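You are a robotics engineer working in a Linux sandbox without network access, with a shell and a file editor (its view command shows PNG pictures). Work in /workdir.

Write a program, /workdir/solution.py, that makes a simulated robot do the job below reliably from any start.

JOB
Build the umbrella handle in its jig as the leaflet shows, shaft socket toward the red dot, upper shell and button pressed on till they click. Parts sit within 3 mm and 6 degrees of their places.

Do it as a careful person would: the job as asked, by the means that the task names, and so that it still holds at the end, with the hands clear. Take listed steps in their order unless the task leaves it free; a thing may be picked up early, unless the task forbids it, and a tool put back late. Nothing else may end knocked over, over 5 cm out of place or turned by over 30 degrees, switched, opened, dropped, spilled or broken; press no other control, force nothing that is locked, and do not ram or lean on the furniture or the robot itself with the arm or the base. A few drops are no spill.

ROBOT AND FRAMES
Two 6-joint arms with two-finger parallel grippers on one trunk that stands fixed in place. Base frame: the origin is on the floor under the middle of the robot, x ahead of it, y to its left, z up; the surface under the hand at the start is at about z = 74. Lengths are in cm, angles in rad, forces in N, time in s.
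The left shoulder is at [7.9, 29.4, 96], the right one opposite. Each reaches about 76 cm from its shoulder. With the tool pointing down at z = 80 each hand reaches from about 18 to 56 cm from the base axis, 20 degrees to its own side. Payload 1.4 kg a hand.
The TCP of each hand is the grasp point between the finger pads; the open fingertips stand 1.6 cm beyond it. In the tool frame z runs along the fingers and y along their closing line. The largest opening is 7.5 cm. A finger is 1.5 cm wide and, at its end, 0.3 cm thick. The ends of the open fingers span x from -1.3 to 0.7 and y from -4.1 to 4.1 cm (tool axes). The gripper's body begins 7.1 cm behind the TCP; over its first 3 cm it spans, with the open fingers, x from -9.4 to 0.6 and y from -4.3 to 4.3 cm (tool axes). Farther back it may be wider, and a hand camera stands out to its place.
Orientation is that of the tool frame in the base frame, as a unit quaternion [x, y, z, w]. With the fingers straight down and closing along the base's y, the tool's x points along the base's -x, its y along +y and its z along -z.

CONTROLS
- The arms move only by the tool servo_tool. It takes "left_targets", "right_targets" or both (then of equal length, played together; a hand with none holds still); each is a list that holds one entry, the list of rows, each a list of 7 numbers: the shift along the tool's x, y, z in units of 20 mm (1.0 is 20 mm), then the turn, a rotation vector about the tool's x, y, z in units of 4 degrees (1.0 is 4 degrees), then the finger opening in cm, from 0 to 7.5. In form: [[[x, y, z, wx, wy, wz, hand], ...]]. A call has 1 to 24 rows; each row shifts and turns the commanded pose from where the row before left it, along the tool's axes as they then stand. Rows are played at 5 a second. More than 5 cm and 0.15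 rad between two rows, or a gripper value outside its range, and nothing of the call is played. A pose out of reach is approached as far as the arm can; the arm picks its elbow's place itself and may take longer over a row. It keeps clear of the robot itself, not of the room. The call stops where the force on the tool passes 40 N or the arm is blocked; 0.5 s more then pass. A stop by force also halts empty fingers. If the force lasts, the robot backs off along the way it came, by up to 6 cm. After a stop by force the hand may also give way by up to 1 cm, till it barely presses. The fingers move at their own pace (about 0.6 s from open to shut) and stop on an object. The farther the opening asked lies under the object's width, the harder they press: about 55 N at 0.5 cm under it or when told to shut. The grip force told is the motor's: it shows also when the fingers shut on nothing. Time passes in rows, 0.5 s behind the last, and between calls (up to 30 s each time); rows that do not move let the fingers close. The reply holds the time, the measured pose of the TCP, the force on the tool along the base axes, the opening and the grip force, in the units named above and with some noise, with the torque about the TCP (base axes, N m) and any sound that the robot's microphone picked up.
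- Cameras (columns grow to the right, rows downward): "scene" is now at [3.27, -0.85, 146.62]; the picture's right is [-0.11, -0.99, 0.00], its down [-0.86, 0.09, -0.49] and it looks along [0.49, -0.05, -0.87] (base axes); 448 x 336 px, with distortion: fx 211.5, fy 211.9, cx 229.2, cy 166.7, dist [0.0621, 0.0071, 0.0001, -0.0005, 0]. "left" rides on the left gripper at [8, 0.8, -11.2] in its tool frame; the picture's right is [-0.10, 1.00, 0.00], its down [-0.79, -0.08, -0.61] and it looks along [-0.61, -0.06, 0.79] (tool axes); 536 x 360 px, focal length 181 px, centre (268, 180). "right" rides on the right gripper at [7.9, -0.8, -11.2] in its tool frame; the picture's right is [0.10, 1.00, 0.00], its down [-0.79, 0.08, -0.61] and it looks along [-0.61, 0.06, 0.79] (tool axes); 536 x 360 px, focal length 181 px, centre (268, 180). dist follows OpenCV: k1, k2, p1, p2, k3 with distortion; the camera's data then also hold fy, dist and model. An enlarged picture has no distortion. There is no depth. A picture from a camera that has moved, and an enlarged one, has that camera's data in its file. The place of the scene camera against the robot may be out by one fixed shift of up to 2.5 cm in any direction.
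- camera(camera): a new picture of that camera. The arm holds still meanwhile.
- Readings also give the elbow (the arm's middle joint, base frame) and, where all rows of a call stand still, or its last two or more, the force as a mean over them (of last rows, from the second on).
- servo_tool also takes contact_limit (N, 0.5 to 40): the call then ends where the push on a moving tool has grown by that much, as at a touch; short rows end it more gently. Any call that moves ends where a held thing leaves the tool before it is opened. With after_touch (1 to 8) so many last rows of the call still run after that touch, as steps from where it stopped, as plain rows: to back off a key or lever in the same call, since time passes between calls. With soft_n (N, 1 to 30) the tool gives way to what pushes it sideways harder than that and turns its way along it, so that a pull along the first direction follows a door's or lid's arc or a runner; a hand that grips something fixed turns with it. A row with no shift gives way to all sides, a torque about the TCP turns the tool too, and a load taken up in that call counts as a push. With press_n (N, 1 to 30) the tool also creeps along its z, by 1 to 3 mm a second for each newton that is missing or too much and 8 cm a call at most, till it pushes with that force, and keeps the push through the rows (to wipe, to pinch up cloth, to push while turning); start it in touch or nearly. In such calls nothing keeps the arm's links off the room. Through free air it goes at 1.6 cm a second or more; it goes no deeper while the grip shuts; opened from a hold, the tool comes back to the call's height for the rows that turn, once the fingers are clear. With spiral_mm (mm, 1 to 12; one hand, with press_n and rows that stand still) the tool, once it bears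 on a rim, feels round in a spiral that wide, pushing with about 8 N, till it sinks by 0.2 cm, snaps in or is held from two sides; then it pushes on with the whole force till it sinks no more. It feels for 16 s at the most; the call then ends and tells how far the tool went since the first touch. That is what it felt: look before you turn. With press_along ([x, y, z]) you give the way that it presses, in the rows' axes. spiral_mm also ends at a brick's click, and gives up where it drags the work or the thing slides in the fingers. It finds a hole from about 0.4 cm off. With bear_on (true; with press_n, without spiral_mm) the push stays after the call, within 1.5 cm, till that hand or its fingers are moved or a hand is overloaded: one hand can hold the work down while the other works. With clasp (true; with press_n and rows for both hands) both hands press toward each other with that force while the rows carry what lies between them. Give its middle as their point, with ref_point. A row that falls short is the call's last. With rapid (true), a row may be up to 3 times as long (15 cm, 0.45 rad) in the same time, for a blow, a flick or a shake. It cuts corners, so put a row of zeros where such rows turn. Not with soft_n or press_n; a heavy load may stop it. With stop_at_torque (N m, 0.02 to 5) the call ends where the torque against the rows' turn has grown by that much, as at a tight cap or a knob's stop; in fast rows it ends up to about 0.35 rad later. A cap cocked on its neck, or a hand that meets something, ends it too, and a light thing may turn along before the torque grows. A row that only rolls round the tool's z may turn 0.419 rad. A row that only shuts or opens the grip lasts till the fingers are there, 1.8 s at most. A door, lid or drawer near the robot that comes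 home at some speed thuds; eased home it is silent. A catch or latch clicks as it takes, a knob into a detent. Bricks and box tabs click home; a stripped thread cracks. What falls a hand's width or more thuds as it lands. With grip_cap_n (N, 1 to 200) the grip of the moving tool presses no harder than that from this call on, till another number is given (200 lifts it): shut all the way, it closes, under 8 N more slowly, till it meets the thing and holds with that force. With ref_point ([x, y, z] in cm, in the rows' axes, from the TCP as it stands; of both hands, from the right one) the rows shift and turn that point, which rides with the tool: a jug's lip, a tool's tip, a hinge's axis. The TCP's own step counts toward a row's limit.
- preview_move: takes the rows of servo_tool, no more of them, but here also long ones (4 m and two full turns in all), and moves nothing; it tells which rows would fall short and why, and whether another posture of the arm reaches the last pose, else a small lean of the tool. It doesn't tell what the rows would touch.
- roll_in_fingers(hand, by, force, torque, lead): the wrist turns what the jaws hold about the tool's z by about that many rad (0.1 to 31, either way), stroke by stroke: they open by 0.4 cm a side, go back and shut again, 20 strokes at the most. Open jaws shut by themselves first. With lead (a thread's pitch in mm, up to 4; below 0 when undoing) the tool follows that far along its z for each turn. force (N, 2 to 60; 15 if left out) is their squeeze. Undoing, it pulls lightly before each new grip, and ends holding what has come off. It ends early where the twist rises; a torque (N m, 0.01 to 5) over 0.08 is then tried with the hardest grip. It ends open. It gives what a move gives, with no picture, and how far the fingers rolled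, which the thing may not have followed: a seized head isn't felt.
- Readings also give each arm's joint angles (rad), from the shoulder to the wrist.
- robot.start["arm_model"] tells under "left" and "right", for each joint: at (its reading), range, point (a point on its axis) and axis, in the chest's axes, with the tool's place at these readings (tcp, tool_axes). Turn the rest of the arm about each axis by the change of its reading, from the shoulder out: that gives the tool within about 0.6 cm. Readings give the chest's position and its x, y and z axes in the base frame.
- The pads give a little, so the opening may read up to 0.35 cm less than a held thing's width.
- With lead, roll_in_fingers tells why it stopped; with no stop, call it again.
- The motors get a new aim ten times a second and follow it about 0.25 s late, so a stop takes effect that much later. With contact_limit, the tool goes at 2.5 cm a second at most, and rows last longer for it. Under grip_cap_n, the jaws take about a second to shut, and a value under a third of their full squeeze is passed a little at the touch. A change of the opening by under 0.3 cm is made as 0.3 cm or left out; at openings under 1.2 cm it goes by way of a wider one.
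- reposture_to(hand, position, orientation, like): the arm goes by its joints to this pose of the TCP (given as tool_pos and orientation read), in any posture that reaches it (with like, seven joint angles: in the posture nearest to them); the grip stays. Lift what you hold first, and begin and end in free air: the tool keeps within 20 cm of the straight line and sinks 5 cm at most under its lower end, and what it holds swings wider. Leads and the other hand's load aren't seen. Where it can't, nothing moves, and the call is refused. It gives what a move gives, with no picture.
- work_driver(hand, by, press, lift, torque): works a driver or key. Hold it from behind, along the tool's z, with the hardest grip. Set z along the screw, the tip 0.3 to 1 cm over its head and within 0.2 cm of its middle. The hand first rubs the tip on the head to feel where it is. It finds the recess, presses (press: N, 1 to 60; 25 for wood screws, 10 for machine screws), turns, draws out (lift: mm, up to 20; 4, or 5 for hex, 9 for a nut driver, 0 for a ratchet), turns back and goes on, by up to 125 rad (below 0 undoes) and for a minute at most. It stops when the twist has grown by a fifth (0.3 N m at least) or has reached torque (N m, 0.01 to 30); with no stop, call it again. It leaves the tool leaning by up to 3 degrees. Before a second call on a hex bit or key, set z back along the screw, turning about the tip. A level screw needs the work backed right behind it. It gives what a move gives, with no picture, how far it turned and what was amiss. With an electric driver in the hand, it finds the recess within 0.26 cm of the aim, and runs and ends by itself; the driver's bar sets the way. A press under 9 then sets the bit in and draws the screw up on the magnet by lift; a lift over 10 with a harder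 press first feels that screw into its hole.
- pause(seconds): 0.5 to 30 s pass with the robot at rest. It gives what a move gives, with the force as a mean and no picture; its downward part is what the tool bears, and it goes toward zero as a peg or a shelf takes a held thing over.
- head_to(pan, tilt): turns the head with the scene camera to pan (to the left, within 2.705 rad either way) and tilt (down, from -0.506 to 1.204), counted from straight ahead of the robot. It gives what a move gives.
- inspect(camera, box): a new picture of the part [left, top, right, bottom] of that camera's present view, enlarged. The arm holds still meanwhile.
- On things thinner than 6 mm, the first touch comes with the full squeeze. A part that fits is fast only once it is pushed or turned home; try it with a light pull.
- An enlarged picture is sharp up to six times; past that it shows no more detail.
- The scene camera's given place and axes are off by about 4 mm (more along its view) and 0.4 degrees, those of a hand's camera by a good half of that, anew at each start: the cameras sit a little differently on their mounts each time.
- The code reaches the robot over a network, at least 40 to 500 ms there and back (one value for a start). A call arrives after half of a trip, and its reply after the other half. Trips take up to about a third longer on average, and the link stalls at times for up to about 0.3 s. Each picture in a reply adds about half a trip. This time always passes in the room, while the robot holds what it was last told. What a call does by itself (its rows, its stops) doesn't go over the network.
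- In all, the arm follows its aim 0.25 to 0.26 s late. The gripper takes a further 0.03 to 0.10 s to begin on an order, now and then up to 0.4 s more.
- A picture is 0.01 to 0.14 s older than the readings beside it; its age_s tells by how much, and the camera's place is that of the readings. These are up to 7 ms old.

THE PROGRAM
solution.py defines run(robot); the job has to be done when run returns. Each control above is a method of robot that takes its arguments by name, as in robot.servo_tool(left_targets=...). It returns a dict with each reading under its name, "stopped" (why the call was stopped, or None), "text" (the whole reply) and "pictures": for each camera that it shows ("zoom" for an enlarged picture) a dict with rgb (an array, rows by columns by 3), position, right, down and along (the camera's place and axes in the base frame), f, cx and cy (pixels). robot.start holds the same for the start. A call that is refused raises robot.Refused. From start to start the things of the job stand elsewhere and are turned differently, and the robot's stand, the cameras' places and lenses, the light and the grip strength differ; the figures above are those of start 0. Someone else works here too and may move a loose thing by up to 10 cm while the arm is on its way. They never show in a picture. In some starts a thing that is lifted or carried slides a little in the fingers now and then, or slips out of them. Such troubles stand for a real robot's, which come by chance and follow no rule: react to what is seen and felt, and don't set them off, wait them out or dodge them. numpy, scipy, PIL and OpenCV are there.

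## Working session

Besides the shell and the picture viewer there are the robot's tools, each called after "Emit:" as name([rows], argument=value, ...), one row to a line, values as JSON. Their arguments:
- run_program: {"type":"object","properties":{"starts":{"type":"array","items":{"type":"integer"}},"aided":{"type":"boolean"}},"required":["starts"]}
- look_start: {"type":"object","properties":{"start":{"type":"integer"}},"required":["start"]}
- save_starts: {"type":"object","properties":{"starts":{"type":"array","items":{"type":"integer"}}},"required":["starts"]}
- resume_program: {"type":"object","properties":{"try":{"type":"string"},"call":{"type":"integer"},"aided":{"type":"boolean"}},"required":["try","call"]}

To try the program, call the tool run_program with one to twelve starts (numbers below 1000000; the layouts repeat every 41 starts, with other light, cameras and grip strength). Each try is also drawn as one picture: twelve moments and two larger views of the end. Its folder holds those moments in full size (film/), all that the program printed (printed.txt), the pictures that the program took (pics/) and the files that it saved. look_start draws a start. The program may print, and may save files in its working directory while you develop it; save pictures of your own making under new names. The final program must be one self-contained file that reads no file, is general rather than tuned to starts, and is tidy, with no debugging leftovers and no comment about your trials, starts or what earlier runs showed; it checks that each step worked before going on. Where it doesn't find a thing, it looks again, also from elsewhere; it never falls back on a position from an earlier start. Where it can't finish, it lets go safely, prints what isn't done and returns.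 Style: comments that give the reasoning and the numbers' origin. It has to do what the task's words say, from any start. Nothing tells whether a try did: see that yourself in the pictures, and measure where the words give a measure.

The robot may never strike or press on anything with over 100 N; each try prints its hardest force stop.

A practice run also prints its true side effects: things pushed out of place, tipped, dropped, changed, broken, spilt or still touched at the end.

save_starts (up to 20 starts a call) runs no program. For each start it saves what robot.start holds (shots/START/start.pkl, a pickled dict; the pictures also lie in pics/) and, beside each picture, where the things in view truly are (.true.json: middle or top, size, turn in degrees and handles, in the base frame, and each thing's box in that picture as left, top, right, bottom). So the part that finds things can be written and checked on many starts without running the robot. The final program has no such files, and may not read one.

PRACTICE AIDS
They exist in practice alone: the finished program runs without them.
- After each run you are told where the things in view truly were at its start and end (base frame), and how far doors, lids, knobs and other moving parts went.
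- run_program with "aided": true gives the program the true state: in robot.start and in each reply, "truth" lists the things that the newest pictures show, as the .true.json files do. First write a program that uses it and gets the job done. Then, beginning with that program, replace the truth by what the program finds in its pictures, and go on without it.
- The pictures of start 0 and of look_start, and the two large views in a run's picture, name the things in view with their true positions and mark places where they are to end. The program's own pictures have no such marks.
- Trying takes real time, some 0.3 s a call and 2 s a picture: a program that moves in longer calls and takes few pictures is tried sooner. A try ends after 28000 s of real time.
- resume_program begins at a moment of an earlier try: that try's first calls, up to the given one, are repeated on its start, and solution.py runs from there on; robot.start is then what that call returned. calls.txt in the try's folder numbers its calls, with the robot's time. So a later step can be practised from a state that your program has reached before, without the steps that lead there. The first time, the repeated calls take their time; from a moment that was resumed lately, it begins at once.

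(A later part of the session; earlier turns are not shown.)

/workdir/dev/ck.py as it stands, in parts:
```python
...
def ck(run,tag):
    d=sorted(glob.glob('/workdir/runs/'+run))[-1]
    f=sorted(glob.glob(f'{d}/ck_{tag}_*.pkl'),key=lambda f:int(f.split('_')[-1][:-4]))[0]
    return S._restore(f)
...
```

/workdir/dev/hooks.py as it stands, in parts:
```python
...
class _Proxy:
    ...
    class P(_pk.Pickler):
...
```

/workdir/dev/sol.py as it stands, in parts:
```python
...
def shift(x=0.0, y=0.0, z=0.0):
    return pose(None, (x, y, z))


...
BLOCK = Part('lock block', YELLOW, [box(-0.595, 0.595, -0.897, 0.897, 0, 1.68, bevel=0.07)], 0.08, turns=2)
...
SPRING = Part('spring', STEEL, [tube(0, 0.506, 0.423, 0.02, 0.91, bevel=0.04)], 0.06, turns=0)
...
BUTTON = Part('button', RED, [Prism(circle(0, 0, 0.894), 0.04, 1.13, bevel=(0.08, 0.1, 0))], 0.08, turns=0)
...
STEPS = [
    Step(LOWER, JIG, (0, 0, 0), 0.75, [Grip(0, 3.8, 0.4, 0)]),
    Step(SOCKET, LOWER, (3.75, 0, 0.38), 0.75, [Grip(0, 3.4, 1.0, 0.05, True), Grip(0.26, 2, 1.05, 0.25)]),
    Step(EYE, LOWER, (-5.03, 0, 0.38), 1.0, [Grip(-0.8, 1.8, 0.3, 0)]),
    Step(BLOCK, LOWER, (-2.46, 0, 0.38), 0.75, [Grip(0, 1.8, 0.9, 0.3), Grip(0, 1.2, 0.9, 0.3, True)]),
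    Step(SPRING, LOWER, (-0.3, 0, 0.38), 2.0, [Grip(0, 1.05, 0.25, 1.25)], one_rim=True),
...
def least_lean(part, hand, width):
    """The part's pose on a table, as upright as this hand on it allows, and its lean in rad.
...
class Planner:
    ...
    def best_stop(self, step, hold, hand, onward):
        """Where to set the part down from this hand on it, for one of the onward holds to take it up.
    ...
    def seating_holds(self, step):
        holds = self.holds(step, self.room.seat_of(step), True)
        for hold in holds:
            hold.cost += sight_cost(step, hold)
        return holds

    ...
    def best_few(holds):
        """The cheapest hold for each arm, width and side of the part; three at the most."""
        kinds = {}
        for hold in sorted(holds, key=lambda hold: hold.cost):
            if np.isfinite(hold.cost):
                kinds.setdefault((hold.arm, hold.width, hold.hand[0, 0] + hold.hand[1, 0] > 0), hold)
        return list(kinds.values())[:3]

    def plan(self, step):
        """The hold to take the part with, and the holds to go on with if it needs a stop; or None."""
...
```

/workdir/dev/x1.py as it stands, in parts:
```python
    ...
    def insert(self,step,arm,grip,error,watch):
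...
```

```bash
cd /workdir && cat src/30_parts.py src/20_shapes.py; cat dev/hooks.py; cat sm.sh lg.sh mk.sh build.sh
```

```text
# ----------------------------------------------------------------------------
# The things of the job. Sizes are those of the parts themselves, in cm. Each
# has z = 0 at its foot and +x toward the red dot once it is in its place.
# ----------------------------------------------------------------------------

TABLE = 74.0
# Frames that lay a prism's axis along x (outline in y, z) or y (outline in x, z).
ALONG_X = pose(np.array([[0, 0, 1], [1, 0, 0], [0, 1, 0]]))
ALONG_Y = pose(np.array([[1, 0, 0], [0, 0, 1], [0, 1, 0]]))

# Colours relative to the bare table's, which cancels light and colour cast:
# the middle and spread of log(red / green), log(blue / green), log(brightness).
BARE = (0, 0, 0), (0.02, 0.035, 0.25)
GREY = (-0.08, 0.14, -0.3), (0.035, 0.05, 0.3)
BLUE = (-0.5, 0.7, -0.8), (0.22, 0.2, 0.6)
CREAM = (0.015, -0.12, -0.15), (0.03, 0.05, 0.4)
BLACK = (-0.03, 0.08, -1.3), (0.08, 0.15, 0.3)
YELLOW = (0.16, -0.95, -0.3), (0.08, 0.35, 0.4)
STEEL = (-0.035, 0.12, -0.35), (0.03, 0.05, 0.45)
WHITE = (-0.03, 0.12, 0.1), (0.03, 0.045, 0.3)
PAPER = (-0.025, 0.1, 0.2), (0.03, 0.04, 0.25)
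RED = (0.85, 0.08, -0.8), (0.25, 0.2, 0.5)


class Part(Shape):
    """A shape with a name and colour; turns says how often it repeats about z (0: round)."""

    def __init__(self, name, colour, prisms, spacing, turns=1, **more):
        super().__init__(prisms, spacing, **more)
        self.name, self.colour, self.turns = name, colour, turns


def tube(x, outer, inner, z0, z1, **more):
    return Prism(circle(x, 0, outer), z0, z1, cuts=[Prism(circle(x, 0, inner), z0, z1)], **more)


def mirrored(x0, x1, y0, y1, z0, z1):
    return [box(x0, x1, side * y0, side * y1, z0, z1, bevel=0.04) for side in (1, -1)]


# The jig's z = 0 is the top of its plate. Its polished sides mirror the table,
# so only the edges from there up can be seen.
JIG_PLATE = 1.0
RED_DOT = (7.05, 1.25, 0.0)
JIG = Part('jig', GREY, [
    box(-8.48, 8.48, -3.56, 3.56, -0.09, -0.06),
    box(4.68, 5.4, -1.2, 1.2, -0.08, 0.57, bevel=0.06),
    box(-6.8, -4.68, -1.2, 1.2, -0.08, 0.35, bevel=0.06),
    Prism(circle(*RED_DOT[:2], 0.5), -0.08, 0.02),
    Prism(circle(-7.33, 2.5, 0.54, 6, np.pi / 6), -0.08, 0.26),
    Prism(circle(7.33, -2.5, 0.54, 6, np.pi / 6), -0.08, 0.26),
    *mirrored(2.43, 3.59, 1.97, 2.59, -0.08, 0.76),
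    *mirrored(-3.59, -2.43, 1.97, 2.59, -0.08, 0.76)], 0.2)

LOWER = Part('lower shell', BLUE, [
    Prism(rounded(4.6, 1.895, 0.7), 0, 1.37, bevel=(0.35, 0.08, 0), cuts=[
        Prism(rounded(4.35, 1.68, 0.57), 0.33, 1.37),
        box(-4.6, -4.35, -0.45, 0.45, 0.33, 1.37),
        box(4.35, 4.6, -0.75, 0.75, 0.68, 1.37)]),
    Prism(circle(-0.3, 0, 0.3, 24), 0.2, 2.38, bevel=0.12),
    box(-3.35, -3.1, -1.7, 1.7, 0.2, 1.09, bevel=0.05),
    box(-1.82, -1.57, -1.7, 1.7, 0.2, 1.09, bevel=0.05),
    *mirrored(-3.1, -1.82, 0.96, 1.15, 0.2, 1.09),
    *mirrored(-0.89, 0.29, 0.76, 0.95, 0.2, 1.67),
    *mirrored(1.66, 1.94, 0.8, 1.7, 0.2, 1.09),
    *mirrored(1.94, 4.19, 1.06, 1.24, 0.2, 1.09)], 0.15)

SOCKET = Part('shaft socket', CREAM, [
    box(-1.7, -1.3, -1, 1, 0, 2, bevel=0.08),
    box(0.055, 0.465, -1, 1, 0, 2, bevel=0.08),
    Prism(circle(0, 1, 0.705), -1.6, 1.71, ALONG_X, 0.08,
          cuts=[Prism(circle(0, 1, 0.5), 0.5, 1.71, ALONG_X)])], 0.1)

EYE = Part('strap eye', BLACK, [
    box(0.775, 1.57, -0.895, 0.895, 0, 0.98, bevel=0.08),
    box(-0.2, 0.9, -0.4, 0.4, 0, 0.97, bevel=0.08),
    tube(-0.68, 0.895, 0.435, 0, 0.97, bevel=0.08)], 0.1)

BLOCK = Part('lock block', YELLOW, [box(-0.595, 0.595, -0.897, 0.897, 0, 1.68, bevel=0.07)], 0.08, turns=2)

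# The coil is taken as the tube that it winds round.
SPRING = Part('spring', STEEL, [tube(0, 0.506, 0.423, 0.02, 0.91, bevel=0.04)], 0.06, turns=0)

CATCH = Part('catch', WHITE, [
    box(-1.303, 0.303, -0.703, 0.703, 0.01, 1, bevel=0.055, cuts=[Prism(circle(-0.5, 0, 0.347, 24), 0, 1)]),
    Prism([(0.2, -0.535), (1.295, -0.205), (1.295, 0.205), (0.2, 0.535)], 0.01, 0.99, bevel=0.055)], 0.08)

UPPER = Part('upper shell', BLUE, [
    Prism(rounded(4.6, 1.89, 0.68), 0.05, 1.6, bevel=(0.05, 0.37, 0), cuts=[
        Prism(rounded(4.37, 1.67, 0.5), 0, 1.37),
        box(4.37, 4.6, -0.74, 0.74, 0, 0.71)]),
    tube(-0.3, 1.21, 0.93, 1.4, 2.0, bevel=0.02)], 0.15)

BUTTON = Part('button', RED, [Prism(circle(0, 0, 0.894), 0.04, 1.13, bevel=(0.08, 0.1, 0))], 0.08, turns=0)

# The leaflet is an A3 sheet on a stand; its frame is the middle of its lower edge.
LEAFLET = Part('leaflet', PAPER, [Prism([(0, 0), (19.3, 0), (15.2, 26.3)], -21.2, 21.2, ALONG_X)], 0.5,
               trusted=lambda p: p[:, 1] < 0.58 * p[:, 2] + 0.1)


def finger(side):
    """One finger in tool axes, moved so that its pad lies in y = 0."""
    flip = np.diag([1, side, 1, 1.0])
    back = Prism([(-0.5, 1.6), (-2.62, -1), (-4.8, -3), (-9.4, -6), (-9.4, 1.6)], 0, 3.1, flip @ ALONG_Y)
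    blade = [(0, 1.6), (0.283, 1.6), (0.763, -1.09), (0.763, -6.5), (0, -6.5)]
    root = [(0, -1.09), (0.763, -1.09), (3.025, -6.5), (0, -6.5)]
    prisms = [Prism(outline, -9.4, 0.6, flip @ ALONG_X, cuts=[back]) for outline in (blade, root)]
    # Only the tip and the straight front are modelled closely enough to measure by.
    return Shape(prisms, 0.08, lambda p: (p[:, 2] > -1) | ((p[:, 2] > -2.6) & (p[:, 0] > 0)))


FINGERS = {side: finger(side) for side in (1, -1)}

# ----------------------------------------------------------------------------
# Shapes: unions of convex prisms, some with prisms cut out of them
# ----------------------------------------------------------------------------

class Prism:
    """A convex outline drawn out from z0 to z1 in its own frame.

    bevel is the radius of its edges: one for all, or (bottom, top, upright).
    """

    def __init__(self, outline, z0, z1, frame=np.eye(4), bevel=0.0, cuts=()):
        outline = np.asarray(outline, float)
        self.bevel, self.cuts = np.broadcast_to(bevel, 3), cuts
        self.low, self.high = (apply(frame, np.c_[outline, np.full(len(outline), z)])
                               for z in (z0, z1))
        self.axis = frame[:3, 2]
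        self.sides = np.cross(unit(np.roll(self.low, -1, 0) - self.low), self.axis)
        self.sides *= np.sign(self.sides[0] @ (self.low[0] - self.low.mean(0)))
        self.normals = np.vstack([self.sides, self.axis, -self.axis])
        self.offsets = np.sum(self.normals * np.vstack([self.low, self.high[0], self.low[0]]), 1)

    def depth(self, points):
        """Distance outside the nearest face; negative inside."""
        out = (points @ self.normals.T - self.offsets).max(1)
        for cut in self.cuts:
            out = np.maximum(out, -cut.depth(points))
        return out

    def span(self, origin, rays):
        """Where each line origin + t * ray enters and leaves the uncut prism."""
        rate = rays @ self.normals.T
        rate[np.abs(rate) < 1e-9] = 1e-9
        t = (self.offsets - self.normals @ origin) / rate
        return np.where(rate < 0, t, -np.inf).max(1), np.where(rate > 0, t, np.inf).min(1)

    def first_hit(self, origin, rays):
        """The t at which each line first meets material, or infinity."""
        near, far = self.span(origin, rays)
        holes = [cut.span(origin, rays) for cut in self.cuts]
        for enter, leave in holes * len(holes):
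            near = np.where((enter <= near + 1e-6) & (leave > near), leave, near)
        return np.where((near < far - 1e-5) & (far > 0), near, np.inf)

    def edge_rows(self, spacing):
        """Points along all edges, as rows [point, tangent, normal 1, normal 2, bevel]."""
        rows = []
        ring = np.roll(self.low, -1, 0) - self.low
        ends = np.r_[0, np.cumsum(np.linalg.norm(ring, axis=1))]
        count = int(np.ceil(ends[-1] / spacing))
        for along in (np.arange(count) + 0.5) * ends[-1] / count:
            i = np.searchsorted(ends, along) - 1
            for rim, cap, bevel in zip((self.low, self.high), (-self.axis, self.axis), self.bevel):
                point = rim[i] + unit(ring[i]) * (along - ends[i])
                rows.append(np.r_[point, unit(ring[i]), self.sides[i], cap, bevel])
        count = int(np.ceil(np.linalg.norm(self.high[0] - self.low[0]) / spacing))
        for i, (low, high) in enumerate(zip(self.low, self.high)):
            for part in (np.arange(count) + 0.5) / count:
                rows.append(np.r_[low + part * (high - low), self.axis,
                                  self.sides[i - 1], self.sides[i], self.bevel[2]])
        return rows


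def rectangle(x0, x1, y0, y1):
    return [(x0, y0), (x1, y0), (x1, y1), (x0, y1)]


def circle(x, y, radius, corners=32, start=0.0):
    angles = start + np.arange(corners) * 2 * np.pi / corners
    return np.c_[x + radius * np.cos(angles), y + radius * np.sin(angles)]


def rounded(half_x, half_y, radius):
    arcs = []
    for quarter, (sx, sy) in enumerate(((1, 1), (-1, 1), (-1, -1), (1, -1))):
        angles = (quarter + np.linspace(0, 1, 7)) * np.pi / 2
        arcs.append(np.c_[sx * (half_x - radius) + radius * np.cos(angles),
                          sy * (half_y - radius) + radius * np.sin(angles)])
    return np.vstack(arcs)


def box(x0, x1, y0, y1, z0, z1, **more):
    return Prism(rectangle(*sorted((x0, x1)), *sorted((y0, y1))), z0, z1, **more)


class Shape:
    """A rigid body: tells which of its edges a camera sees and what it hides.

    trusted picks, from an array of points, those whose edges are good to measure by.
    """

    def __init__(self, prisms, spacing, trusted=lambda points: True):
        self.prisms = prisms
        self.corners = np.vstack([np.vstack([p.low, p.high]) for p in prisms])
        self.low, self.high = self.corners.min(0), self.corners.max(0)
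        self.middle = (self.low + self.high) / 2
        self.radius = np.linalg.norm(self.corners - self.middle, axis=1).max()
        rows = np.array([row for p in prisms for q in (p, *p.cuts) for row in q.edge_rows(spacing)])
        point, tangent, one, two = (rows[:, i:i + 3] for i in (0, 3, 6, 9))
        # Faces that meet at under 25 degrees are facets of one round surface.
        smooth = np.sum(one * two, 1) > 0.9
        # Of the four quarters round a true edge, one or three hold material;
        # edges that are buried or cut away fail this test.
        into_two, into_one = unit(np.cross(tangent, one)), unit(np.cross(tangent, two))
        into_two *= np.sign(np.sum(into_two * two, 1))[:, None]
        into_one *= np.sign(np.sum(into_one * one, 1))[:, None]
        signs = np.array([(-1, -1), (-1, 1), (1, -1), (1, 1)])
        full = np.array([self.depth(point + 0.01 * (a * into_one + b * into_two)) < 0
                         for a, b in signs]).T
        convex, concave = full.sum(1) == 1, full.sum(1) == 3
        outward = np.where(convex[:, None], -signs[full.argmax(1)], signs[full.argmin(1)])
        on_skin = (self.depth(point - 0.01 * one) < 0) & (self.depth(point + 0.01 * one) > 0)
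        outward[smooth] = 1
        keep = np.where(smooth, on_skin, convex | concave) & trusted(point)
        self.point, self.tangent = point[keep], tangent[keep]
        self.one, self.two = (one * outward[:, :1])[keep], (two * outward[:, 1:])[keep]
        self.smooth, self.concave = smooth[keep], (concave & ~smooth)[keep]
        self.bevel = np.where(convex & ~smooth, rows[:, 12], 0)[keep]

    def depth(self, points):
        return np.min([p.depth(points) for p in self.prisms], 0)

    def first_hit(self, origin, rays):
        return np.min([p.first_hit(origin, rays) for p in self.prisms], 0)

    def edges_from(self, eye):
        """The edge points seen from eye, their tangents, outward normals and kind."""
        sight = unit(eye - self.point)
        facing_one, facing_two = np.sum(self.one * sight, 1), np.sum(self.two * sight, 1)
        contour = ((facing_one > 0) != (facing_two > 0)) & ~self.concave
        crease = (np.minimum(facing_one, facing_two) > 0.15) & ~self.smooth
        take = contour | crease
        sight, contour, tangent = sight[take], contour[take], self.tangent[take]
        one, two, corner = self.one[take], self.two[take], self.point[take]
        middle = unit(one + two)
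        across = unit(np.cross(tangent, sight))
        across *= np.where(np.sum(across * middle, 1) < 0, -1, 1)[:, None]
        # A rounded edge shows where its little cylinder turns away from the eye.
        axis = -(one + two) / (1 + np.sum(one * two, 1))[:, None]
        point = corner + self.bevel[take, None] * (axis + np.where(contour[:, None], across, middle))
        probe = corner + 0.02 * np.where(contour[:, None], across, middle)
        hit = self.first_hit(eye, probe - eye)
        seen = hit > 0.995
        kind = np.where(contour, np.where(np.isinf(hit), OUTLINE, STEP), CREASE)
        return point[seen], tangent[seen], across[seen], kind[seen]


# An outline has the background behind it, a step more of the same body.
OUTLINE, STEP, CREASE = range(3)



# ======================= DEBUG HOOKS (development only) =======================
import sys as _sys, time as _time, traceback as _tb, pickle as _pk, os as _os
np.set_printoptions(precision=3, suppress=True, linewidth=220)
_LOG = open('log.txt', 'w')
_S = dict(n=0, calls=0, clock=0.0, truth={}, reply=None, img=0)
_os.makedirs('ov', exist_ok=True)
def _log(*a):
    print(f"[{_S['calls']:4d} {_S['clock']:7.1f}]", *a, file=_LOG); _LOG.flush()
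class _Proxy:
    def __init__(s, r): s._r = r; s.start = r.start; s.Refused = r.Refused
    def __getattr__(s, name):
        f = getattr(s._r, name)
        def g(**k):
            rep = f(**k); _S['calls'] += 1; _S['reply'] = rep
            _S['clock'] = rep.get('clock', _S['clock'])
            if rep.get('truth'):
                tr = rep['truth']
                _S['truth'].update(tr if isinstance(tr, dict) else {t['name']: t for t in tr})
            if name != 'inspect':
                opt = {a: b for a, b in k.items() if 'targets' not in a}
                side = 'left' if 'left_targets' in k else 'right'
                extra = [l for l in rep['text'].splitlines() if any(w in l.lower() for w in ('sound', 'click', 'thud', 'stop', 'short', 'slid', 'left the', 'heard', 'crack'))]
                if opt or rep['stopped'] or extra or _S.get('verbose'):
                    _log('   ', name, side, opt, 'STOP' if rep['stopped'] else '', rep['stopped'] or '', extra, 'pos', rep.get(side + '_tool_pos'), 'F', rep.get(side + '_mean force', rep.get(side + '_ft_force')), 'gap', rep.get(side + '_finger_gap'), rep.get(side + '_gripper_force'))
            return rep
        return g
def _bgr(pic, g=180): return np.ascontiguousarray(np.clip(pic.colours * np.array([1.05, 1, .82]) * g, 0, 255).astype(np.uint8)[:, :, ::-1])
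def _crop(pic, shape, T, T0, others=(), size=360, txt='', pad=1.35):
    c = pic.project(apply(T, shape.middle)); r = pad * shape.radius * pic.f / T[2, 3] + 6; s = size / (2 * r)
    A = np.array([[s, 0, size / 2 - s * c[0]], [0, s, size / 2 - s * c[1]]]); im = cv2.warpAffine(_bgr(pic), A, (size, size), flags=cv2.INTER_CUBIC)
    e = Edges(pic, shape, T, others)
    for (u, v), o in zip(e.pixels * s + A[:, 2], e.outline): cv2.circle(im, (int(round(u)), int(round(v))), 1 if size > 500 else 0, (0, 255, 0) if o else (255, 0, 255), -1)
    for i, t in enumerate(txt.split('\n')): cv2.putText(im, t, (2, 12 + 14 * i), 0, 0.42, (0, 255, 255), 1)
    return im
def _truth(part):
    for n, t in _S['truth'].items():
        if part.name in n: return t
def _terr(thing):
    t = _truth(thing.part)
    if not t: return ''
    c = apply(thing.pose, thing.part.corners); m = (c.min(0) + c.max(0)) / 2
    return f"est-true {m - t['centre']}"
_search_near = search_near
def search_near(picture, part, expected, covariance, others=()):
    fit = _search_near(picture, part, expected, covariance, others); _S['fit'] = (fit, expected, covariance, others); return fit
_observe = Room.observe
def _obs(self, camera, picture, thing, *a, **k):
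    _S['fit'] = None
    good = _observe(self, camera, picture, thing, *a, **k)
    if _S['fit'] is None:
        _log('observe', camera.name, thing.part.name, 'no picture'); return good
    fit, exp, cov, others = _S['fit']; off = between(exp, fit.pose); _S['img'] += 1
    m = off @ np.linalg.solve(cov, off)
    _log(f"#{_S['img']:03d} {camera.name:5s} {thing.part.name:12s} {'ok ' if good else 'BAD'} sup {fit.support:.2f} col {fit.colour:.2f} share {fit.share:.2f} chi {m:5.1f} d {fit.pose[2,3]:.0f} off {off[:3]} {np.degrees(off[3:]).round(1)}", _terr(thing) if _S.get('terr') else '')
    name = f"ov/{_S['img']:03d}"
    cv2.imwrite(name + '.jpg', _crop(picture, thing.part, fit.pose, exp, others, txt=f"#{_S['img']} {camera.name} {thing.part.name} {'ok' if good else 'BAD'}\nsup {fit.support:.2f} col {fit.colour:.2f} chi {m:.0f}"), [1, 92])
    names = {id(v): k for k, v in globals().items() if isinstance(v, Shape)}; names.update({id(v): k for k, v in FINGERS.items()})
    _pk.dump(dict(col=np.float16(picture.colours), f=picture.f, c=picture.centre, part=names[id(thing.part)], exp=exp, cov=cov, fit=fit.pose, cam=camera.pose, camname=camera.name, good=good,
                  others=[(names[id(s)], w) for s, w in others], truth=dict(_S['truth'])), open(name + '.pkl', 'wb'))
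    return good
Room.observe = _obs
_watch = Job.watch
def _wt(self, arm, step):
    r = _watch(self, arm, step); T = inverse(self.room.seat_of(step)) @ self.things[step.part].pose
    _log('   watch rel', T[:3, 3], np.degrees(rot_vector(T[:3, :3])).round(1)); return r
Job.watch = _wt
def _wrap(cls, name, show=lambda *a, **k: ''):
    f = getattr(cls, name, None)
    if f is None: return
    def g(*a, **k):
        _log('>>', name, show(*a, **k)); t0 = _time.process_time()
        try: r = f(*a, **k)
        except Trouble as e:
            _log('<< TROUBLE in', name, e); raise
        if isinstance(r, (bool, np.bool_)): _log('<<', name, r)
        return r
    setattr(cls, name, g)
def _desc(*a, **k):
    out = []
    for x in a[1:]:
        if isinstance(x, Step): out.append(x.part.name)
        elif isinstance(x, Part): out.append(x.name)
        elif isinstance(x, Thing): out.append(x.part.name)
        elif isinstance(x, Arm): out.append(x.side)
        elif isinstance(x, Camera): out.append(x.name)
        elif isinstance(x, Hold): out.append(f'{x.arm.side} w{x.width} {"grip" if x.grip else "LOOSE"} pitch {np.degrees(np.arctan2(-x.hand[2,0],-x.hand[2,2])):.0f} cost {x.cost:.1f}')
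        elif isinstance(x, np.ndarray) and x.shape == (4, 4): out.append(str(x[:3, 3].round(1)))
    return ' '.join(out)
for _c, _ns in ((Room, 'calibrate travel find find_on_jig take_overview'), (Planner, 'plan'), (Job, ' '.join(n for n in vars(Job) if not n.startswith('_') and not n.startswith('rate') and n not in ('seat_of', 'steer', 'watch', 'sweep', 'press', 'seating', 'check_hold', 'misfit', 'free_hand', 'lower', 'advance', 'settle') and callable(getattr(Job, n))))):
    for _n in _ns.split(): _wrap(_c, _n, _desc)
_misfit = Job.misfit
def _mf(self, step):
    r = _misfit(self, step); T = inverse(self.room.seat_of(step)) @ self.things[step.part].pose
    _log('   misfit', step.part.name, round(r, 2), T[:3, 3], np.degrees(rot_vector(T[:3, :3])).round(1)); return r
Job.misfit = _mf
_lower = Job.lower
def _lw(self, *a, **k):
    r = _lower(self, *a, **k); _log('<< lower', round(r, 2)); return r
Job.lower = _lw
_sweep = Job.sweep
def _sw(arm, sight):
    z = arm.reading[2, 3]; r = _sweep(arm, sight); _log('   sweep', r, round(arm.reading[2, 3] - z, 2)); return r
Job.sweep = staticmethod(_sw)
_glide = Arm.glide
def _gl(self, aim, *a, **k):
    r = _glide(self, aim, *a, **k); rep = _S['reply']
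    d = (self.reading - self.aim)[:3, 3]; job = _S.get('job'); rel = ''
    if self.held and job:
        st = [s for s in STEPS if s.part is self.held.part][0]; T = inverse(job.room.seat_of(st)) @ self.held.pose
        if np.linalg.norm(T[:3, 3]) < 6: rel = f'rel {T[:3,3]} {np.degrees(rot_vector(T[:3,:3])).round(1)}'
    _log(' gl', self.side[0], self.pose[:3, 3].round(2), 'r-a', d.round(2), 'dq', np.int32((self.joints - self.chain.solve(self.aim[None], self.joints)[0][0]) * 1e3), 'F', rep.get(self.side + '_mean force'), 'gap', self.gap, rel)
    return r
Arm.glide = _gl
_init = Job.__init__
def _ini(self, *a): _init(self, *a); _S['job'] = self
Job.__init__ = _ini
def _named():
    d = {k: v for k, v in globals().items() if isinstance(v, (Shape, type)) and not k.startswith('_') and k != 'Rotation'}
    d.update({f'F{k}': v for k, v in FINGERS.items()}); d.update({f'S{i}': v for i, v in enumerate(STEPS)})
    d.update({f'G{i}_{j}': g for i, v in enumerate(STEPS) for j, g in enumerate(v.grips)})
    d['robot'] = _S['proxy']; return d
def _checkpoint(job, tag):
    ids = {id(v): k for k, v in _named().items()}
    class P(_pk.Pickler):
        def persistent_id(s, o): return ids.get(id(o))
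    if job.room.overview is not None: job.room.overview.cache = {}
    with open(f"ck_{tag}_{_S['calls']}.pkl", 'wb') as f: P(f).dump((job, _S['calls'], _S['img']))
    _log('CHECKPOINT', tag, _S['calls'])
def _restore(path):
    d = _named()
    class U(_pk.Unpickler):
        def persistent_load(s, k): return d[k]
    job, _S['calls'], _S['img'] = U(open(path, 'rb')).load(); _S['job'] = job; return job
_install = Job.install
def _inst(self, step):
    _checkpoint(self, STEPS.index(step)); return _install(self, step)
Job.install = _inst
_run = run
def run(robot):
    t0 = _time.time()
    _S['proxy'] = _Proxy(robot)
    try: globals().get('_custom', _run)(_S['proxy'])
    except Exception as e:
        _log(_tb.format_exc()); print('EXC', repr(e)[:200])
    print('calls', _S['calls'], 'clock', round(_S['clock']), 'real', round(_time.time() - t0), 'cpu', round(_time.process_time()))
#!/bin/sh
# sm.sh RUN : one line per notable event
for d in /workdir/runs/$1*; do echo "== $(basename $d)"; grep -E 'TROUBLE in (pick|place|set_down|check_seat|search|push_home|draw_near|review|survey|travel)|>> (set_down|draw_near|push_home|search)|<< lower [^0]|<< lower 0\.[1-9]|sweep|check_seat False|STOP|thud|CHECKPOINT|snap' $d/log.txt | sed -E 's/^\[ *([0-9]+) +([0-9]+)\.[0-9]\] */\1 /; s/CHECKPOINT ([0-9]+) .*/|\1|/; s/<< |>> |TROUBLE in //g; s/servo_tool (l|r)[a-z]* \{\} +\[.heard: ([a-z]+).*F \[[^,]*,[^,]*, ([-0-9]+).*/\2@\3N/' | cut -c1-110 | tr '\n' ';' | sed -E 's/;([0-9]+) \|/\n\1 |/g'; echo; done
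#!/bin/sh
# lg.sh RUN from-regex nlines [grep -v pattern]
d=$(ls -d /workdir/runs/$1* | head -1)
awk "/$2/,0" $d/log.txt | grep -v -E "${4:-XXXX}" | sed -E 's/dq \[[^]]*\]//; s/  */ /g; s/\[ /[/g; s/ \]/]/g; s/([0-9]\.[0-9][0-9])[0-9]/\1/g; s/0\./\./g; s/ share / sh /' | cut -c1-170 | head -${3:-60}
#!/bin/sh
# dev build: solution.py = program + hooks + optional extra
cd /workdir; ./build.sh && cat dev/sol.py dev/hooks.py $1 > solution.py && python -c "import solution"
#!/bin/sh
cd /workdir; python - <<'P'
import glob
s='\n'.join(open(f).read().rstrip('\n')+'\n\n' for f in sorted(glob.glob('src/*.py'))).rstrip('\n')+'\n'
compile(s,'solution','exec'); open('dev/sol.py','w').write(s); print(len(s.splitlines()),'lines')
P
```

```bash
cd /workdir && cat src/40_vision.py
```

```text
# ----------------------------------------------------------------------------
# Vision: finds a shape by its edges and colour, and fits its pose to the edges
# ----------------------------------------------------------------------------

# Brightness and two colour differences; colour counts double, as shadows have none.
CHANNELS = np.float32([[1 / 3, 1 / 3, 1 / 3], [1.41, 0, -1.41], [0.82, -1.63, 0.82]])

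# Added to all pixel values, so that the grain in black does not pass for colour.
DARK = 4.0


def sample(image, pixels):
    pixels = np.float32(pixels)
    shape = pixels.shape[:-1] + image.shape[2:]
    pixels = pixels.reshape(len(pixels), -1, 2)
    return cv2.remap(image, pixels, None, cv2.INTER_LINEAR,
                     borderMode=cv2.BORDER_REPLICATE).reshape(shape)


def blur(image, sigma):
    return cv2.GaussianBlur(image, (0, 0), sigma)


class Picture:
    """A picture without distortion, its colours divided by the bare table's."""

    def __init__(self, colours, f, centre):
        self.colours, self.f, self.centre = np.float32(colours), f, np.asarray(centre, float)
        self.size = np.array(colours.shape[1::-1])
        self.smooth = blur(self.colours, 0.7)
        self.tone = self.smooth @ CHANNELS.T
        self.cache = {}

    def project(self, points):
        # centre counts from the picture's corner, pixel numbers from a pixel's middle.
        return self.f * points[..., :2] / np.maximum(points[..., 2:], 0.1) + self.centre - 0.5

    def rays(self, pixels):
        flat = (np.asarray(pixels) + 0.5 - self.centre) / self.f
        return np.concatenate([flat, np.ones_like(flat[..., :1])], -1)

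    def holds(self, pixels, margin=3):
        return np.all((pixels > margin) & (pixels < self.size - 1 - margin), -1)

    def shrunk(self, scale):
        """The picture made smaller by about this factor, in steps of root two."""
        step = int(round(-2 * np.log2(scale)))
        if step <= 0:
            return self
        if step not in self.cache:
            scale = 2 ** (-step / 2)
            small = cv2.resize(self.colours, None, fx=scale, fy=scale, interpolation=cv2.INTER_AREA)
            self.cache[step] = Picture(small, self.f * scale, self.centre * scale)
        return self.cache[step]

    def likeness(self, colour):
        """For each pixel, from 0 to 1, how well it has this colour."""
        if colour not in self.cache:
            red, green, blue = np.moveaxis(np.log(self.smooth), 2, 0)
            found = np.dstack([red - green, blue - green, np.log(self.tone[..., 0])])
            off = np.sum(((found - np.float32(colour[0])) / np.float32(colour[1])) ** 2, 2)
            self.cache[colour] = 1 / (1 + (off / 4) ** 2)
        return self.cache[colour]

    def colourful(self):
        """1 where the colour is much stronger than any on the table, floor or paper."""
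        return np.float32(np.linalg.norm(self.tone[..., 1:], axis=2) > 0.5 * self.tone[..., 0])

    def grain(self):
        """Edges as vectors at twice their normal's angle, of length 1 where they are plain."""
        if 'grain' not in self.cache:
            dx, dy = (cv2.Sobel(self.tone, -1, *order) / 8 for order in ((1, 0), (0, 1)))
            xx, xy, yy = (np.sum(a * b, 2) for a, b in ((dx, dx), (dx, dy), (dy, dy)))
            # A step of 2.5 % of the table's brightness a pixel counts half, less in the dark.
            full = xx + yy + 0.025 ** 2 * self.tone[..., 0]
            self.cache['grain'] = blur(np.dstack([(xx - yy) / full, 2 * xy / full]), 0.7)
        return self.cache['grain']


class Edges:
    """The edge points of a shape at a pose (in camera axes) that show in a picture.

    others lists (shape, pose) of what may stand in front of it.
    """

    def __init__(self, picture, shape, where, others=()):
        points, tangents, outward, kinds = shape.edges_from(inverse(where)[:3, 3])
        pixels = picture.project(apply(where, points))
        along = unit(picture.project(apply(where, points + 0.01 * tangents)) - pixels)
        normals = along[:, ::-1] * (1, -1)
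        out = picture.project(apply(where, points + 0.01 * outward)) - pixels
        normals *= np.where(np.sum(normals * out, 1) < 0, -1, 1)[:, None]
        depth = apply(where, points)[:, 2]
        keep = picture.holds(pixels) & (depth > 1)
        # Edges that something in front covers or nearly touches would mislead.
        for other, other_where in others:
            back = inverse(other_where)
            for aside in (-2.5, 2.5):
                rays = picture.rays(pixels + aside * normals) * depth[:, None]
                keep &= other.first_hit(back[:3, 3], rays @ back[:3, :3].T) > 0.998
        self.points, self.pixels, self.normals = points[keep], pixels[keep], normals[keep]
        self.outline = kinds[keep] == OUTLINE
        # Creases show only by shading, so they count less.
        self.weights = np.where(kinds[keep] == CREASE, 0.4, 1.0)
        self.count, self.share = len(self.points), np.mean(keep) if len(keep) else 0.0


def image_motion(picture, where, points):
    """How each point's pixel moves with a small motion of the shape: n x 2 x 6."""
    seen = apply(where, points)
    by_shift = np.zeros((len(points), 2, 3))
    by_shift[:, 0, 0] = by_shift[:, 1, 1] = 1
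    by_shift[:, :, 2] = -seen[:, :2] / seen[:, 2:]
    by_shift = picture.f / seen[:, 2, None, None] * by_shift @ where[:3, :3]
    return np.concatenate([by_shift, np.cross(points[:, None], by_shift)], 2)


def coarse_view(picture, shape, where):
    """The picture at a size where the shape is 20 to 60 pixels in radius, by its own size."""
    return picture.shrunk(20 * shape.radius ** 0.5 * where[2, 3] / (picture.f * shape.radius))


def slide(picture, part, where, reach, others=(), on_table=False):
    """Slides the part's edges over the picture by up to reach cm: the best score and pose.

    The score adds how well edges run along the part's and how the colour
    changes across its outline, each from 0 to 1.
    """
    edges = Edges(picture, part, where, others)
    if edges.count < 15 or not edges.outline.any():
        return -1.0, where
    low = np.floor(edges.pixels.min(0)).astype(int) - 3
    high = np.ceil(edges.pixels.max(0)).astype(int) + 4
    kernel = np.zeros((*(high - low)[::-1], 4), np.float32)

    def mark(pixels, channel, values):
        np.add.at(kernel[..., channel], tuple((np.round(pixels).astype(int) - low).T[::-1]), values)

    nx, ny = edges.normals.T
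    weights = edges.weights / edges.weights.sum()
    mark(edges.pixels, 0, weights * (nx * nx - ny * ny))
    mark(edges.pixels, 1, weights * 2 * nx * ny)
    rim, out = edges.pixels[edges.outline], edges.normals[edges.outline]
    mark(rim - 1.5 * out, 2, 0.6 / len(rim))
    mark(rim + 2.0 * out, 2, -0.3 / len(rim))
    mark(rim + 3.0 * out, 3, 0.4 * on_table / len(rim))
    layers = [*np.moveaxis(picture.grain(), 2, 0), picture.likeness(part.colour), picture.likeness(BARE)]
    room = int(np.ceil(reach * picture.f / where[2, 3]))
    start, end = np.maximum(low - room, 0), np.minimum(high + room, picture.size)
    area = np.dstack([layer[start[1]:end[1], start[0]:end[0]] for layer in layers])
    area = np.pad(area, [*zip((start - low + room)[::-1], (high + room - end)[::-1]), (0, 0)])
    scores = cv2.matchTemplate(area, kernel, cv2.TM_CCORR)
    # A slight pull toward the expected place settles ties.
    steps = np.arange(-room, room + 1)
    scores -= 0.05 * (steps[:, None] ** 2 + steps ** 2) / room ** 2
    row, column = np.unravel_index(scores.argmax(), scores.shape)
    middle = apply(where, part.middle)
    moved = picture.rays(picture.project(middle) + (steps[column], steps[row]))
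    return scores[row, column], pose(rot(np.cross(unit(middle), unit(moved)))) @ where


def find_edges(picture, edges, reach, colour=None):
    """Looks across each edge point for the likeliest edge: its offset in pixels and strength."""
    steps = np.arange(-reach - 2, reach + 2.01, 0.5)
    lines = edges.pixels[:, None] + steps[:, None] * edges.normals[:, None]
    along = edges.normals[:, None, ::-1] * (1.5, -1.5)
    tone = sum(sample(picture.tone, lines + side * along) for side in (-1, 0, 1)) / 3
    slope = np.linalg.norm(tone[:, 3:] - tone[:, :-3], axis=2) / 1.5
    strength = (slope / np.sqrt(tone[:, 3:, 0] + tone[:, :-3, 0]) * 1.4)[:, 1:-1]
    places = (steps[3:] + steps[:-3])[1:-1] / 2
    peaks = (slope[:, 1:-1] >= slope[:, :-2]) & (slope[:, 1:-1] > slope[:, 2:])
    merit = peaks * np.sqrt(strength) * np.exp(-0.5 * (places / (0.7 * reach)) ** 2)
    if colour:
        like = sample(picture.likeness(colour), lines)
        merit *= 0.4 + edges.outline[:, None] * np.maximum(like[:, :-5] - like[:, 5:], 0)
    each, best = np.arange(len(merit)), merit.argmax(1)
    before, at, after = (slope[each, best + i] for i in range(3))
    offset = places[best] + 0.25 * (before - after) / np.minimum(before - 2 * at + after, -1e-9)
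    return np.clip(offset, -reach - 1, reach + 1), strength[each, best] * peaks[each, best]


class Fit:
    """The pose that best agrees with the edges in some pictures and with what was expected.

    views lists (picture, shape, its pose in the fitted frame, others in front).
    pose and covariance are the result; support is the share of the edges that
    were found where they should be, and colour how much of the rim has the part's.
    """

    def __init__(self, views, start, expected, covariance, reaches):
        self.pose, self.covariance = start, covariance
        self.support = self.colour = self.share = 0.0
        belief = np.linalg.inv(covariance)
        for reach in reaches:
            found = [self.measure(*view, reach) for view in views]
            if min(edges.count for edges, _, _ in found) < 15:
                self.support = 0.0
                return
            for width in np.maximum(0.7 * reach * 0.7 ** np.arange(4), 0.8):
                rows = [self.compare(view[0], view[2], *more) for view, more in zip(views, found)]
                motion, miss, weights, clear = (np.concatenate(column) for column in zip(*rows))
                # Neighbouring edge points share their errors: a view counts as
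                # about 15 separate points, each good to half a pixel at best.
                trust = weights * clear / (1 + (miss / width) ** 2) ** 2
                trust *= 15 * len(views) / weights.sum() / (0.6 * width) ** 2
                normal = motion.T @ (motion * trust[:, None]) + belief
                pull = motion.T @ (trust * miss) + belief @ between(self.pose, expected)
                self.pose = self.pose @ nudge(np.linalg.solve(normal, pull))
        self.covariance = np.linalg.inv(normal)
        self.support = np.average(clear * (np.abs(miss) < 1.3), weights=weights)
        picture, shape, edges = *views[0][:2], found[0][0]
        self.share = edges.share
        if isinstance(shape, Part) and edges.outline.any():
            inside = (edges.pixels - 2 * edges.normals)[edges.outline]
            self.colour = sample(picture.likeness(shape.colour), inside).mean()

    def measure(self, picture, shape, offset, others, reach):
        edges = Edges(picture, shape, self.pose @ offset, others)
        if edges.count == 0:
            return edges, None, None
        shifts, strength = find_edges(picture, edges, reach, getattr(shape, 'colour', None))
        # Grain makes slopes of up to about 0.8 % of the table's brightness a pixel.
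        clear = np.clip((strength - 0.008) / 0.012, 0, 1)
        return edges, edges.pixels + shifts[:, None] * edges.normals, clear

    def compare(self, picture, offset, edges, targets, clear):
        points = apply(offset, edges.points)
        motion = np.einsum('ni,nij->nj', edges.normals, image_motion(picture, self.pose, points))
        miss = np.sum((targets - picture.project(apply(self.pose, points))) * edges.normals, 1)
        return motion, miss, edges.weights, clear


def fit_part(picture, part, start, expected, covariance, others=()):
    """Fits from a start that slide gave, whose pixels may be larger than the picture's."""
    coarse = picture.f / coarse_view(picture, part, start).f
    reaches = [r for r in (12, 8, 5) if r < 3.5 * coarse] + [3, 2, 2]
    return Fit([(picture, part, np.eye(4), others)], start, expected, covariance, reaches)


def search_near(picture, part, expected, covariance, others=()):
    """Searches what the covariance allows, up to three standard deviations, and fits."""
    small = coarse_view(picture, part, expected)
    root = np.linalg.cholesky(covariance)
    motion = image_motion(small, expected, part.corners) @ root
    drift = motion.mean(0)
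    # The two ways in which the outline may change most, other than by sliding.
    _, sizes, ways = np.linalg.svd((motion - drift).reshape(-1, 6) / len(motion) ** 0.5, False)
    counts = np.minimum(4, (2.5 * sizes[:2] / 1.5).astype(int))
    grids = [np.arange(-count, count + 1) * 2.5 / (count + 0.5) for count in counts]
    reach = (3 * np.linalg.norm(drift, 2) + 2) * expected[2, 3] / small.f
    tries = []
    for steps in itertools.product(*grids):
        score, where = slide(small, part, expected @ nudge(root @ (steps @ ways[:2])), reach, others)
        tries.append((score - 0.01 * np.dot(steps, steps), where))
    tries.sort(key=lambda entry: -entry[0])
    fits = [fit_part(picture, part, where, expected, covariance, others) for _, where in tries[:2]]
    return max(fits, key=lambda fit: fit.support)


def commonest_colour(rgb):
    """The colour round which most of these pixels cluster."""
    logs = np.log(np.reshape(rgb, (-1, 3)) + DARK)
    logs = np.c_[logs[:, 0] - logs[:, 1], logs[:, 2] - logs[:, 1], logs[:, 1]]
    middle = np.median(logs, 0)
    for width in np.repeat([0.08, 0.04, 0.025], 4):
        weights = np.exp(-0.5 * np.sum(((logs - middle) / (width, width, 0.25)) ** 2, 1))
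        middle = np.average(logs, 0, weights + 1e-12)
    return np.exp(middle[2] + np.array([middle[0], 0, middle[1]]))


def stitch(tiles):
    """Joins enlargements from one camera place into one picture: rgb, f and centre."""
    f = max(tile['f'] for tile in tiles)
    corners = [f * (np.array(corner) - (tile['cx'], tile['cy'])) / tile['f']
               for tile in tiles for corner in ((0, 0), tile['rgb'].shape[1::-1])]
    centre, size = -np.min(corners, 0), np.ptp(corners, axis=0).astype(int)
    total = np.full((*size[::-1], 4), 1e-6, np.float32)
    for tile in tiles:
        # Exposure differs from tile to tile, so they fade into each other.
        weight = np.outer(*(np.bartlett(n + 2)[1:-1] for n in tile['rgb'].shape[:2]))[..., None]
        scale = f / tile['f']
        offset = centre - 0.5 + scale * (0.5 - np.array([tile['cx'], tile['cy']]))
        total += cv2.warpAffine(np.float32(np.dstack([tile['rgb'] * weight, weight])),
                                np.c_[scale * np.eye(2), offset], tuple(size))
    return total[..., :3] / total[..., 3:], f, centre


class TableView:
    """A picture laid out on a grid over the table; camera is its pose in the base frame."""

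    CELL = 0.2
    GRID = np.dstack(np.meshgrid(np.arange(10, 90, CELL), np.arange(-80, 80, CELL), indexing='ij'))

    def __init__(self, picture, camera, level):
        self.picture, self.camera, self.level = picture, camera, level
        self.bare = self.lay_out(picture.likeness(BARE), 0)

    @classmethod
    def lookup(cls, chart, points):
        cells = np.round((points[:, :2] - cls.GRID[0, 0]) / cls.CELL).astype(int)
        return chart[tuple(np.clip(cells, 0, np.array(chart.shape) - 1).T)]

    def lay_out(self, image, height):
        """What the image shows over each cell at this height above the table."""
        points = np.dstack([self.GRID, np.full(self.GRID.shape[:2], self.level + height)])
        pixels = self.picture.project(apply(inverse(self.camera), points))
        return sample(image, pixels) * self.picture.holds(pixels)

    @classmethod
    def distance_to(cls, shape, where):
        """For each cell, how far it is from the ground that a shape covers."""
        cells = np.int32((apply(where, shape.corners)[:, 1::-1] - cls.GRID[0, 0, ::-1]) / cls.CELL)
        outside = cv2.fillConvexPoly(np.ones(cls.GRID.shape[:2], np.uint8), cv2.convexHull(cells), 0)
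        return cv2.distanceTransform(outside, cv2.DIST_L2, 5) * cls.CELL

    def blobs(self, part, allowed, on_table, count=5):
        """Places where a patch has the part's colour and size, and on the table has bare top round it."""
        like = self.lay_out(self.picture.likeness(part.colour), part.high[2] * 0.6)
        size = part.radius / self.CELL
        merit = (blur(like, 0.4 * size) - blur(like, size)) * allowed
        if on_table:
            merit *= blur(self.bare, size + 4)
        places = []
        while len(places) < count and merit.max() > 0.005:
            places.append(self.GRID[np.unravel_index(merit.argmax(), merit.shape)])
            merit[np.linalg.norm(self.GRID - places[-1], axis=2) < 0.7 * part.radius + 0.5] = 0
        return places

    def search(self, part, rests, allowed, others=(), on_table=True):
        """The best match of the part in one of its resting poses: score, pose and which rest."""
        back = inverse(self.camera)
        places, best = self.blobs(part, allowed, on_table), (0.0, None, None)
        for rest in rests:
            tries = []
            turns = part.turns if rest[2, 2] > 0.9 else 1
            # Turned in steps that move the rim by about 4 pixels of the coarse view.
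            count = int(28 * part.radius ** 0.5 / turns) if turns else 1
            for place, yaw in itertools.product(places, np.arange(count) * 2 * np.pi / count / max(turns, 1)):
                guess = back @ shift(*place, self.level) @ turn(z=yaw) @ rest
                small = coarse_view(self.picture, part, guess)
                tries.append(slide(small, part, guess, 0.4 + 0.3 * part.radius, others, on_table))
            for _, where in sorted(tries, key=lambda entry: -entry[0])[:4]:
                # The camera's distance from it may be out by 3 %; on the table it lies flat.
                sight = np.r_[unit(inverse(where)[:3, 3]), 0, 0, 0] * 0.03 * where[2, 3]
                upright = np.r_[0, 0, 0, (self.camera @ where)[2, :3]] * 0.2
                covariance = (np.diag(np.repeat([0.3, 0.02 if on_table else 0.25], 3)) ** 2
                              + np.outer(sight, sight) + np.outer(upright, upright))
                fit = fit_part(self.picture, part, where, where, covariance, others)
                small = coarse_view(self.picture, part, where)
                score = slide(small, part, fit.pose, 0.05, others, on_table)[0] * fit.support
                if score > best[0]:
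                    best = score, self.camera @ fit.pose, rest
        return best
```

```bash
cd /workdir && cp -r src bak/src_5 && ls runs | tail -12 && ls runs/028_start1 && head -5 runs/028_start1/calls.txt | cut -c1-300 && cat dev/d1.py && cat dev/x5.py && ./sm.sh 028_start1/ ; ./sm.sh 028_start2; ./sm.sh 028_start37
```

```text
027_start7
027_start8
028_start1
028_start10
028_start11
028_start12
028_start17
028_start2
028_start3
028_start37
028_start7
028_start9
calls.txt
ck_0_39.pkl
ck_1_174.pkl
ck_2_217.pkl
ck_3_309.pkl
ck_4_363.pkl
ck_5_411.pkl
ck_6_508.pkl
ck_7_606.pkl
film
film.png
log.txt
ov
pics
printed.txt
solution.py
1 2.1 s servo_tool
2 2.3 s inspect
3 4.5 s servo_tool
4 4.8 s inspect
5 6.8 s servo_tool
from big import *
import re
# tips' height over the part's foot, through pick and place
part=sys.argv[2]
for run in sorted(glob.glob('/workdir/runs/'+sys.argv[1]+'*')):
    out=[]; held=False; n=0
    L=open(run+'/log.txt').read().splitlines()
    seq=[]
    for l in L:
        if "grip_cap_n" in l: seq.append('G')
        if '>> let_go' in l: seq.append('L')
        if '<< lower' in l and seq: seq.append('lo'+l.split()[-1])
        m=re.search(r'#(\d+) (left|right) +(.+?) +ok +sup',l)
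        if m and m[3]==part: seq.append(int(m[1]))
    def tips(i):
        try: D=load(os.path.basename(run),i)
        except FileNotFoundError: return np.nan
        fs=[w for s,w in D['oth'] if s in FINGERS.values()]
        if not fs: return np.nan
        return min(apply(inverse(D['fit'])@w,PAD)[:,2].min() for w in fs)
    s=''
    for k,x in enumerate(seq):
        if x=='G' and k+1<len(seq) and isinstance(seq[k+1],int) and isinstance(seq[k-1],int):
            j=k+1
            while j<len(seq) and isinstance(seq[j],int): j+=1
            ids=seq[k+1:j]
            s+=f' || pre {tips(seq[k-1]):.2f} held '+' '.join(f'{tips(i):.2f}' for i in [ids[q] for q in sorted({0,min(1,len(ids)-1),len(ids)//2,len(ids)-1})])+f' {seq[j] if j<len(seq) else ""}'
    print(os.path.basename(run)[9:],s[-44:],end=' ; ')
def _custom(robot):
    job=_restore('/workdir/runs/024_start6/ck_6_343.pkl'); _S['terr']=1
    for step in STEPS[6:]: job.install(step)
== calls.txt

== ck_0_39.pkl

== ck_1_174.pkl

== ck_2_217.pkl

== ck_3_309.pkl

== ck_4_363.pkl

== ck_5_411.pkl

== ck_6_508.pkl

== ck_7_606.pkl

== film

== film.png

== log.txt

== ov

== pics

== printed.txt

== solution.py

== 028_start2
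49 |0|
96 |1|
145 |2|;161 set_down strap eye left
224 |3|
267 |4|;331 lower 0.37;358 lower 1.06;390 lower 0.47;412 lower 0.47;445 lower 0.76;447 sweep False 0.04;474 lower 0.84;505 lower 0.79;507 sweep False 0.05;538 lower 0.82;540 sweep False 0.02;544 place the spring does not go in;547 set_down spring left;547 set_down no place to set the spring down;549 set_down spring left;549 set_down no place to set the spring down;549 set_down spring left;549 set_down no place to set the spring down;549 set_down spring left;549 set_down no place to set the spring down;549 set_down spring left;549 set_down no place to set the spring down;549 set_down spring left;549 set_down no place to set the spring down;549 set_down spring left;549 set_down no place to set the spring down;549 set_down spring left;549 set_down no place to set the spring down;549 set_down spring left;549 set_down no place to set the spring down;549 set_down spring left;549 set_down no place to set the spring down;
== 028_start37
36 |0|;78 lower 0.47;79 sweep True -0.26
87 |1|;87 draw_near shaft socket right [72.2 -8.8 77.2];125 lower 0.92;131 search shaft socket;135 draw_near shaft socket right [70.8 -8.3 77.3];168 lower 0.9;174 search shaft socket;211 pick the fingers did not close on the shaft socket;213 servo_tool right {} STOP stopped in row 6 (right hand): the force on the tool passed its limit at 40 N (th;215 draw_near shaft socket right [69.7 -8.5 77.3];223 draw_near the right arm fell short;225 draw_near shaft socket right [70.  -8.8 77.3];257 lower 0.92;263 search shaft socket;267 draw_near shaft socket right [70.1 -8.6 77.4];302 lower 0.85;308 search shaft socket;312 draw_near shaft socket right [69.6 -9.2 77.4];316 draw_near the shaft socket is not where it was;318 search shaft socket;339 pick the fingers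 did not close on the shaft socket;359 pick the fingers did not close on the shaft socket;grep: /workdir/runs/028_start1/calls.txt/log.txt: Not a directory
grep: /workdir/runs/028_start1/ck_0_39.pkl/log.txt: Not a directory
grep: /workdir/runs/028_start1/ck_1_174.pkl/log.txt: Not a directory
grep: /workdir/runs/028_start1/ck_2_217.pkl/log.txt: Not a directory
grep: /workdir/runs/028_start1/ck_3_309.pkl/log.txt: Not a directory
grep: /workdir/runs/028_start1/ck_4_363.pkl/log.txt: Not a directory
grep: /workdir/runs/028_start1/ck_5_411.pkl/log.txt: Not a directory
grep: /workdir/runs/028_start1/ck_6_508.pkl/log.txt: Not a directory
grep: /workdir/runs/028_start1/ck_7_606.pkl/log.txt: Not a directory
grep: /workdir/runs/028_start1/film/log.txt: No such file or directory
grep: /workdir/runs/028_start1/film.png/log.txt: Not a directory
grep: /workdir/runs/028_start1/log.txt/log.txt: Not a directory
grep: /workdir/runs/028_start1/ov/log.txt: No such file or directory
grep: /workdir/runs/028_start1/pics/log.txt: No such file or directory
grep: /workdir/runs/028_start1/printed.txt/log.txt: Not a directory
grep: /workdir/runs/028_start1/solution.py/log.txt: Not a directory
```

```bash
cd /workdir && cat dev/ck.py && cat > tmp/t.py <<'E'
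import sys; sys.path.insert(0,'dev')
from ck import *
for p in (SPRING,BUTTON,BLOCK): print(p.name,len(p.point),len(p.point[::8]))
job=ck('028_start2',4); step=STEPS[4]; P=job.planner
hold,onward=P.plan(step); print(hold.cost,onward)
ow=P.best_few(P.seating_holds(step)); print([o.cost for o in ow])
print(P.best_stop(step,hold,hold.hand,ow))
for dz in (0,0.2,0.4,0.6):
    h=shift(z=-dz)@hold.hand
    print(dz,least_lean(SPRING,h,hold.width)[1],P.best_stop(step,hold,h,ow)[0])
E
python tmp/t.py
```

```text
import sys, os, glob, importlib.util
os.chdir('/workdir/tmp'); sys.path.insert(0,'/workdir')
import solution as S
from solution import *
import numpy as np, cv2
class Dummy:
    class Refused(Exception): pass
S._S['proxy']=Dummy()
def ck(run,tag):
    d=sorted(glob.glob('/workdir/runs/'+run))[-1]
    f=sorted(glob.glob(f'{d}/ck_{tag}_*.pkl'),key=lambda f:int(f.split('_')[-1][:-4]))[0]
    return S._restore(f)
def chart(job,path='/workdir/tmp/a.png',marks=()):
    room=job.room; view=TableView(room.overview,room.scene.pose,room.level)
    im=np.dstack([view.lay_out(room.overview.colours[...,i],0) for i in (2,1,0)]); im=np.uint8(np.clip(im*np.array([.82,1,1.05])*170,0,255))
    def outline(m,c):
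        cs,_=cv2.findContours(np.uint8(m),cv2.RETR_LIST,cv2.CHAIN_APPROX_NONE); cv2.drawContours(im,cs,-1,c,1)
    outline(room.free>0,(0,255,0)); outline(room.clutter<=0,(0,0,255)); outline(room.inland>0,(255,255,0))
    for t in room.things.values():
        if t.seen: outline(TableView.distance_to(t.part,t.pose)<=0,(255,0,255))
    im=im[::-1,::-1][:,120:680]
    return np.ascontiguousarray(im)
spring 676 85
button 590 74
lock block 232 29
0.5445492022151341 None
[np.float64(3.263644119514807), np.float64(4.7694768684306155), np.float64(4.773402821196401)]
(np.float64(3.4806497150796494), array([[ 1.   ,  0.   ,  0.   , 54.2  ],
       [ 0.   ,  1.   ,  0.   , 13.6  ],
       [ 0.   ,  0.   ,  1.   , 74.052],
       [ 0.   ,  0.   ,  0.   ,  1.   ]]))
0 0.0 3.4806497150796494
0.2 0.13962634015954636 4.132665968684554
0.4 5.141592653589793 inf
0.6 5.141592653589793 inf
```

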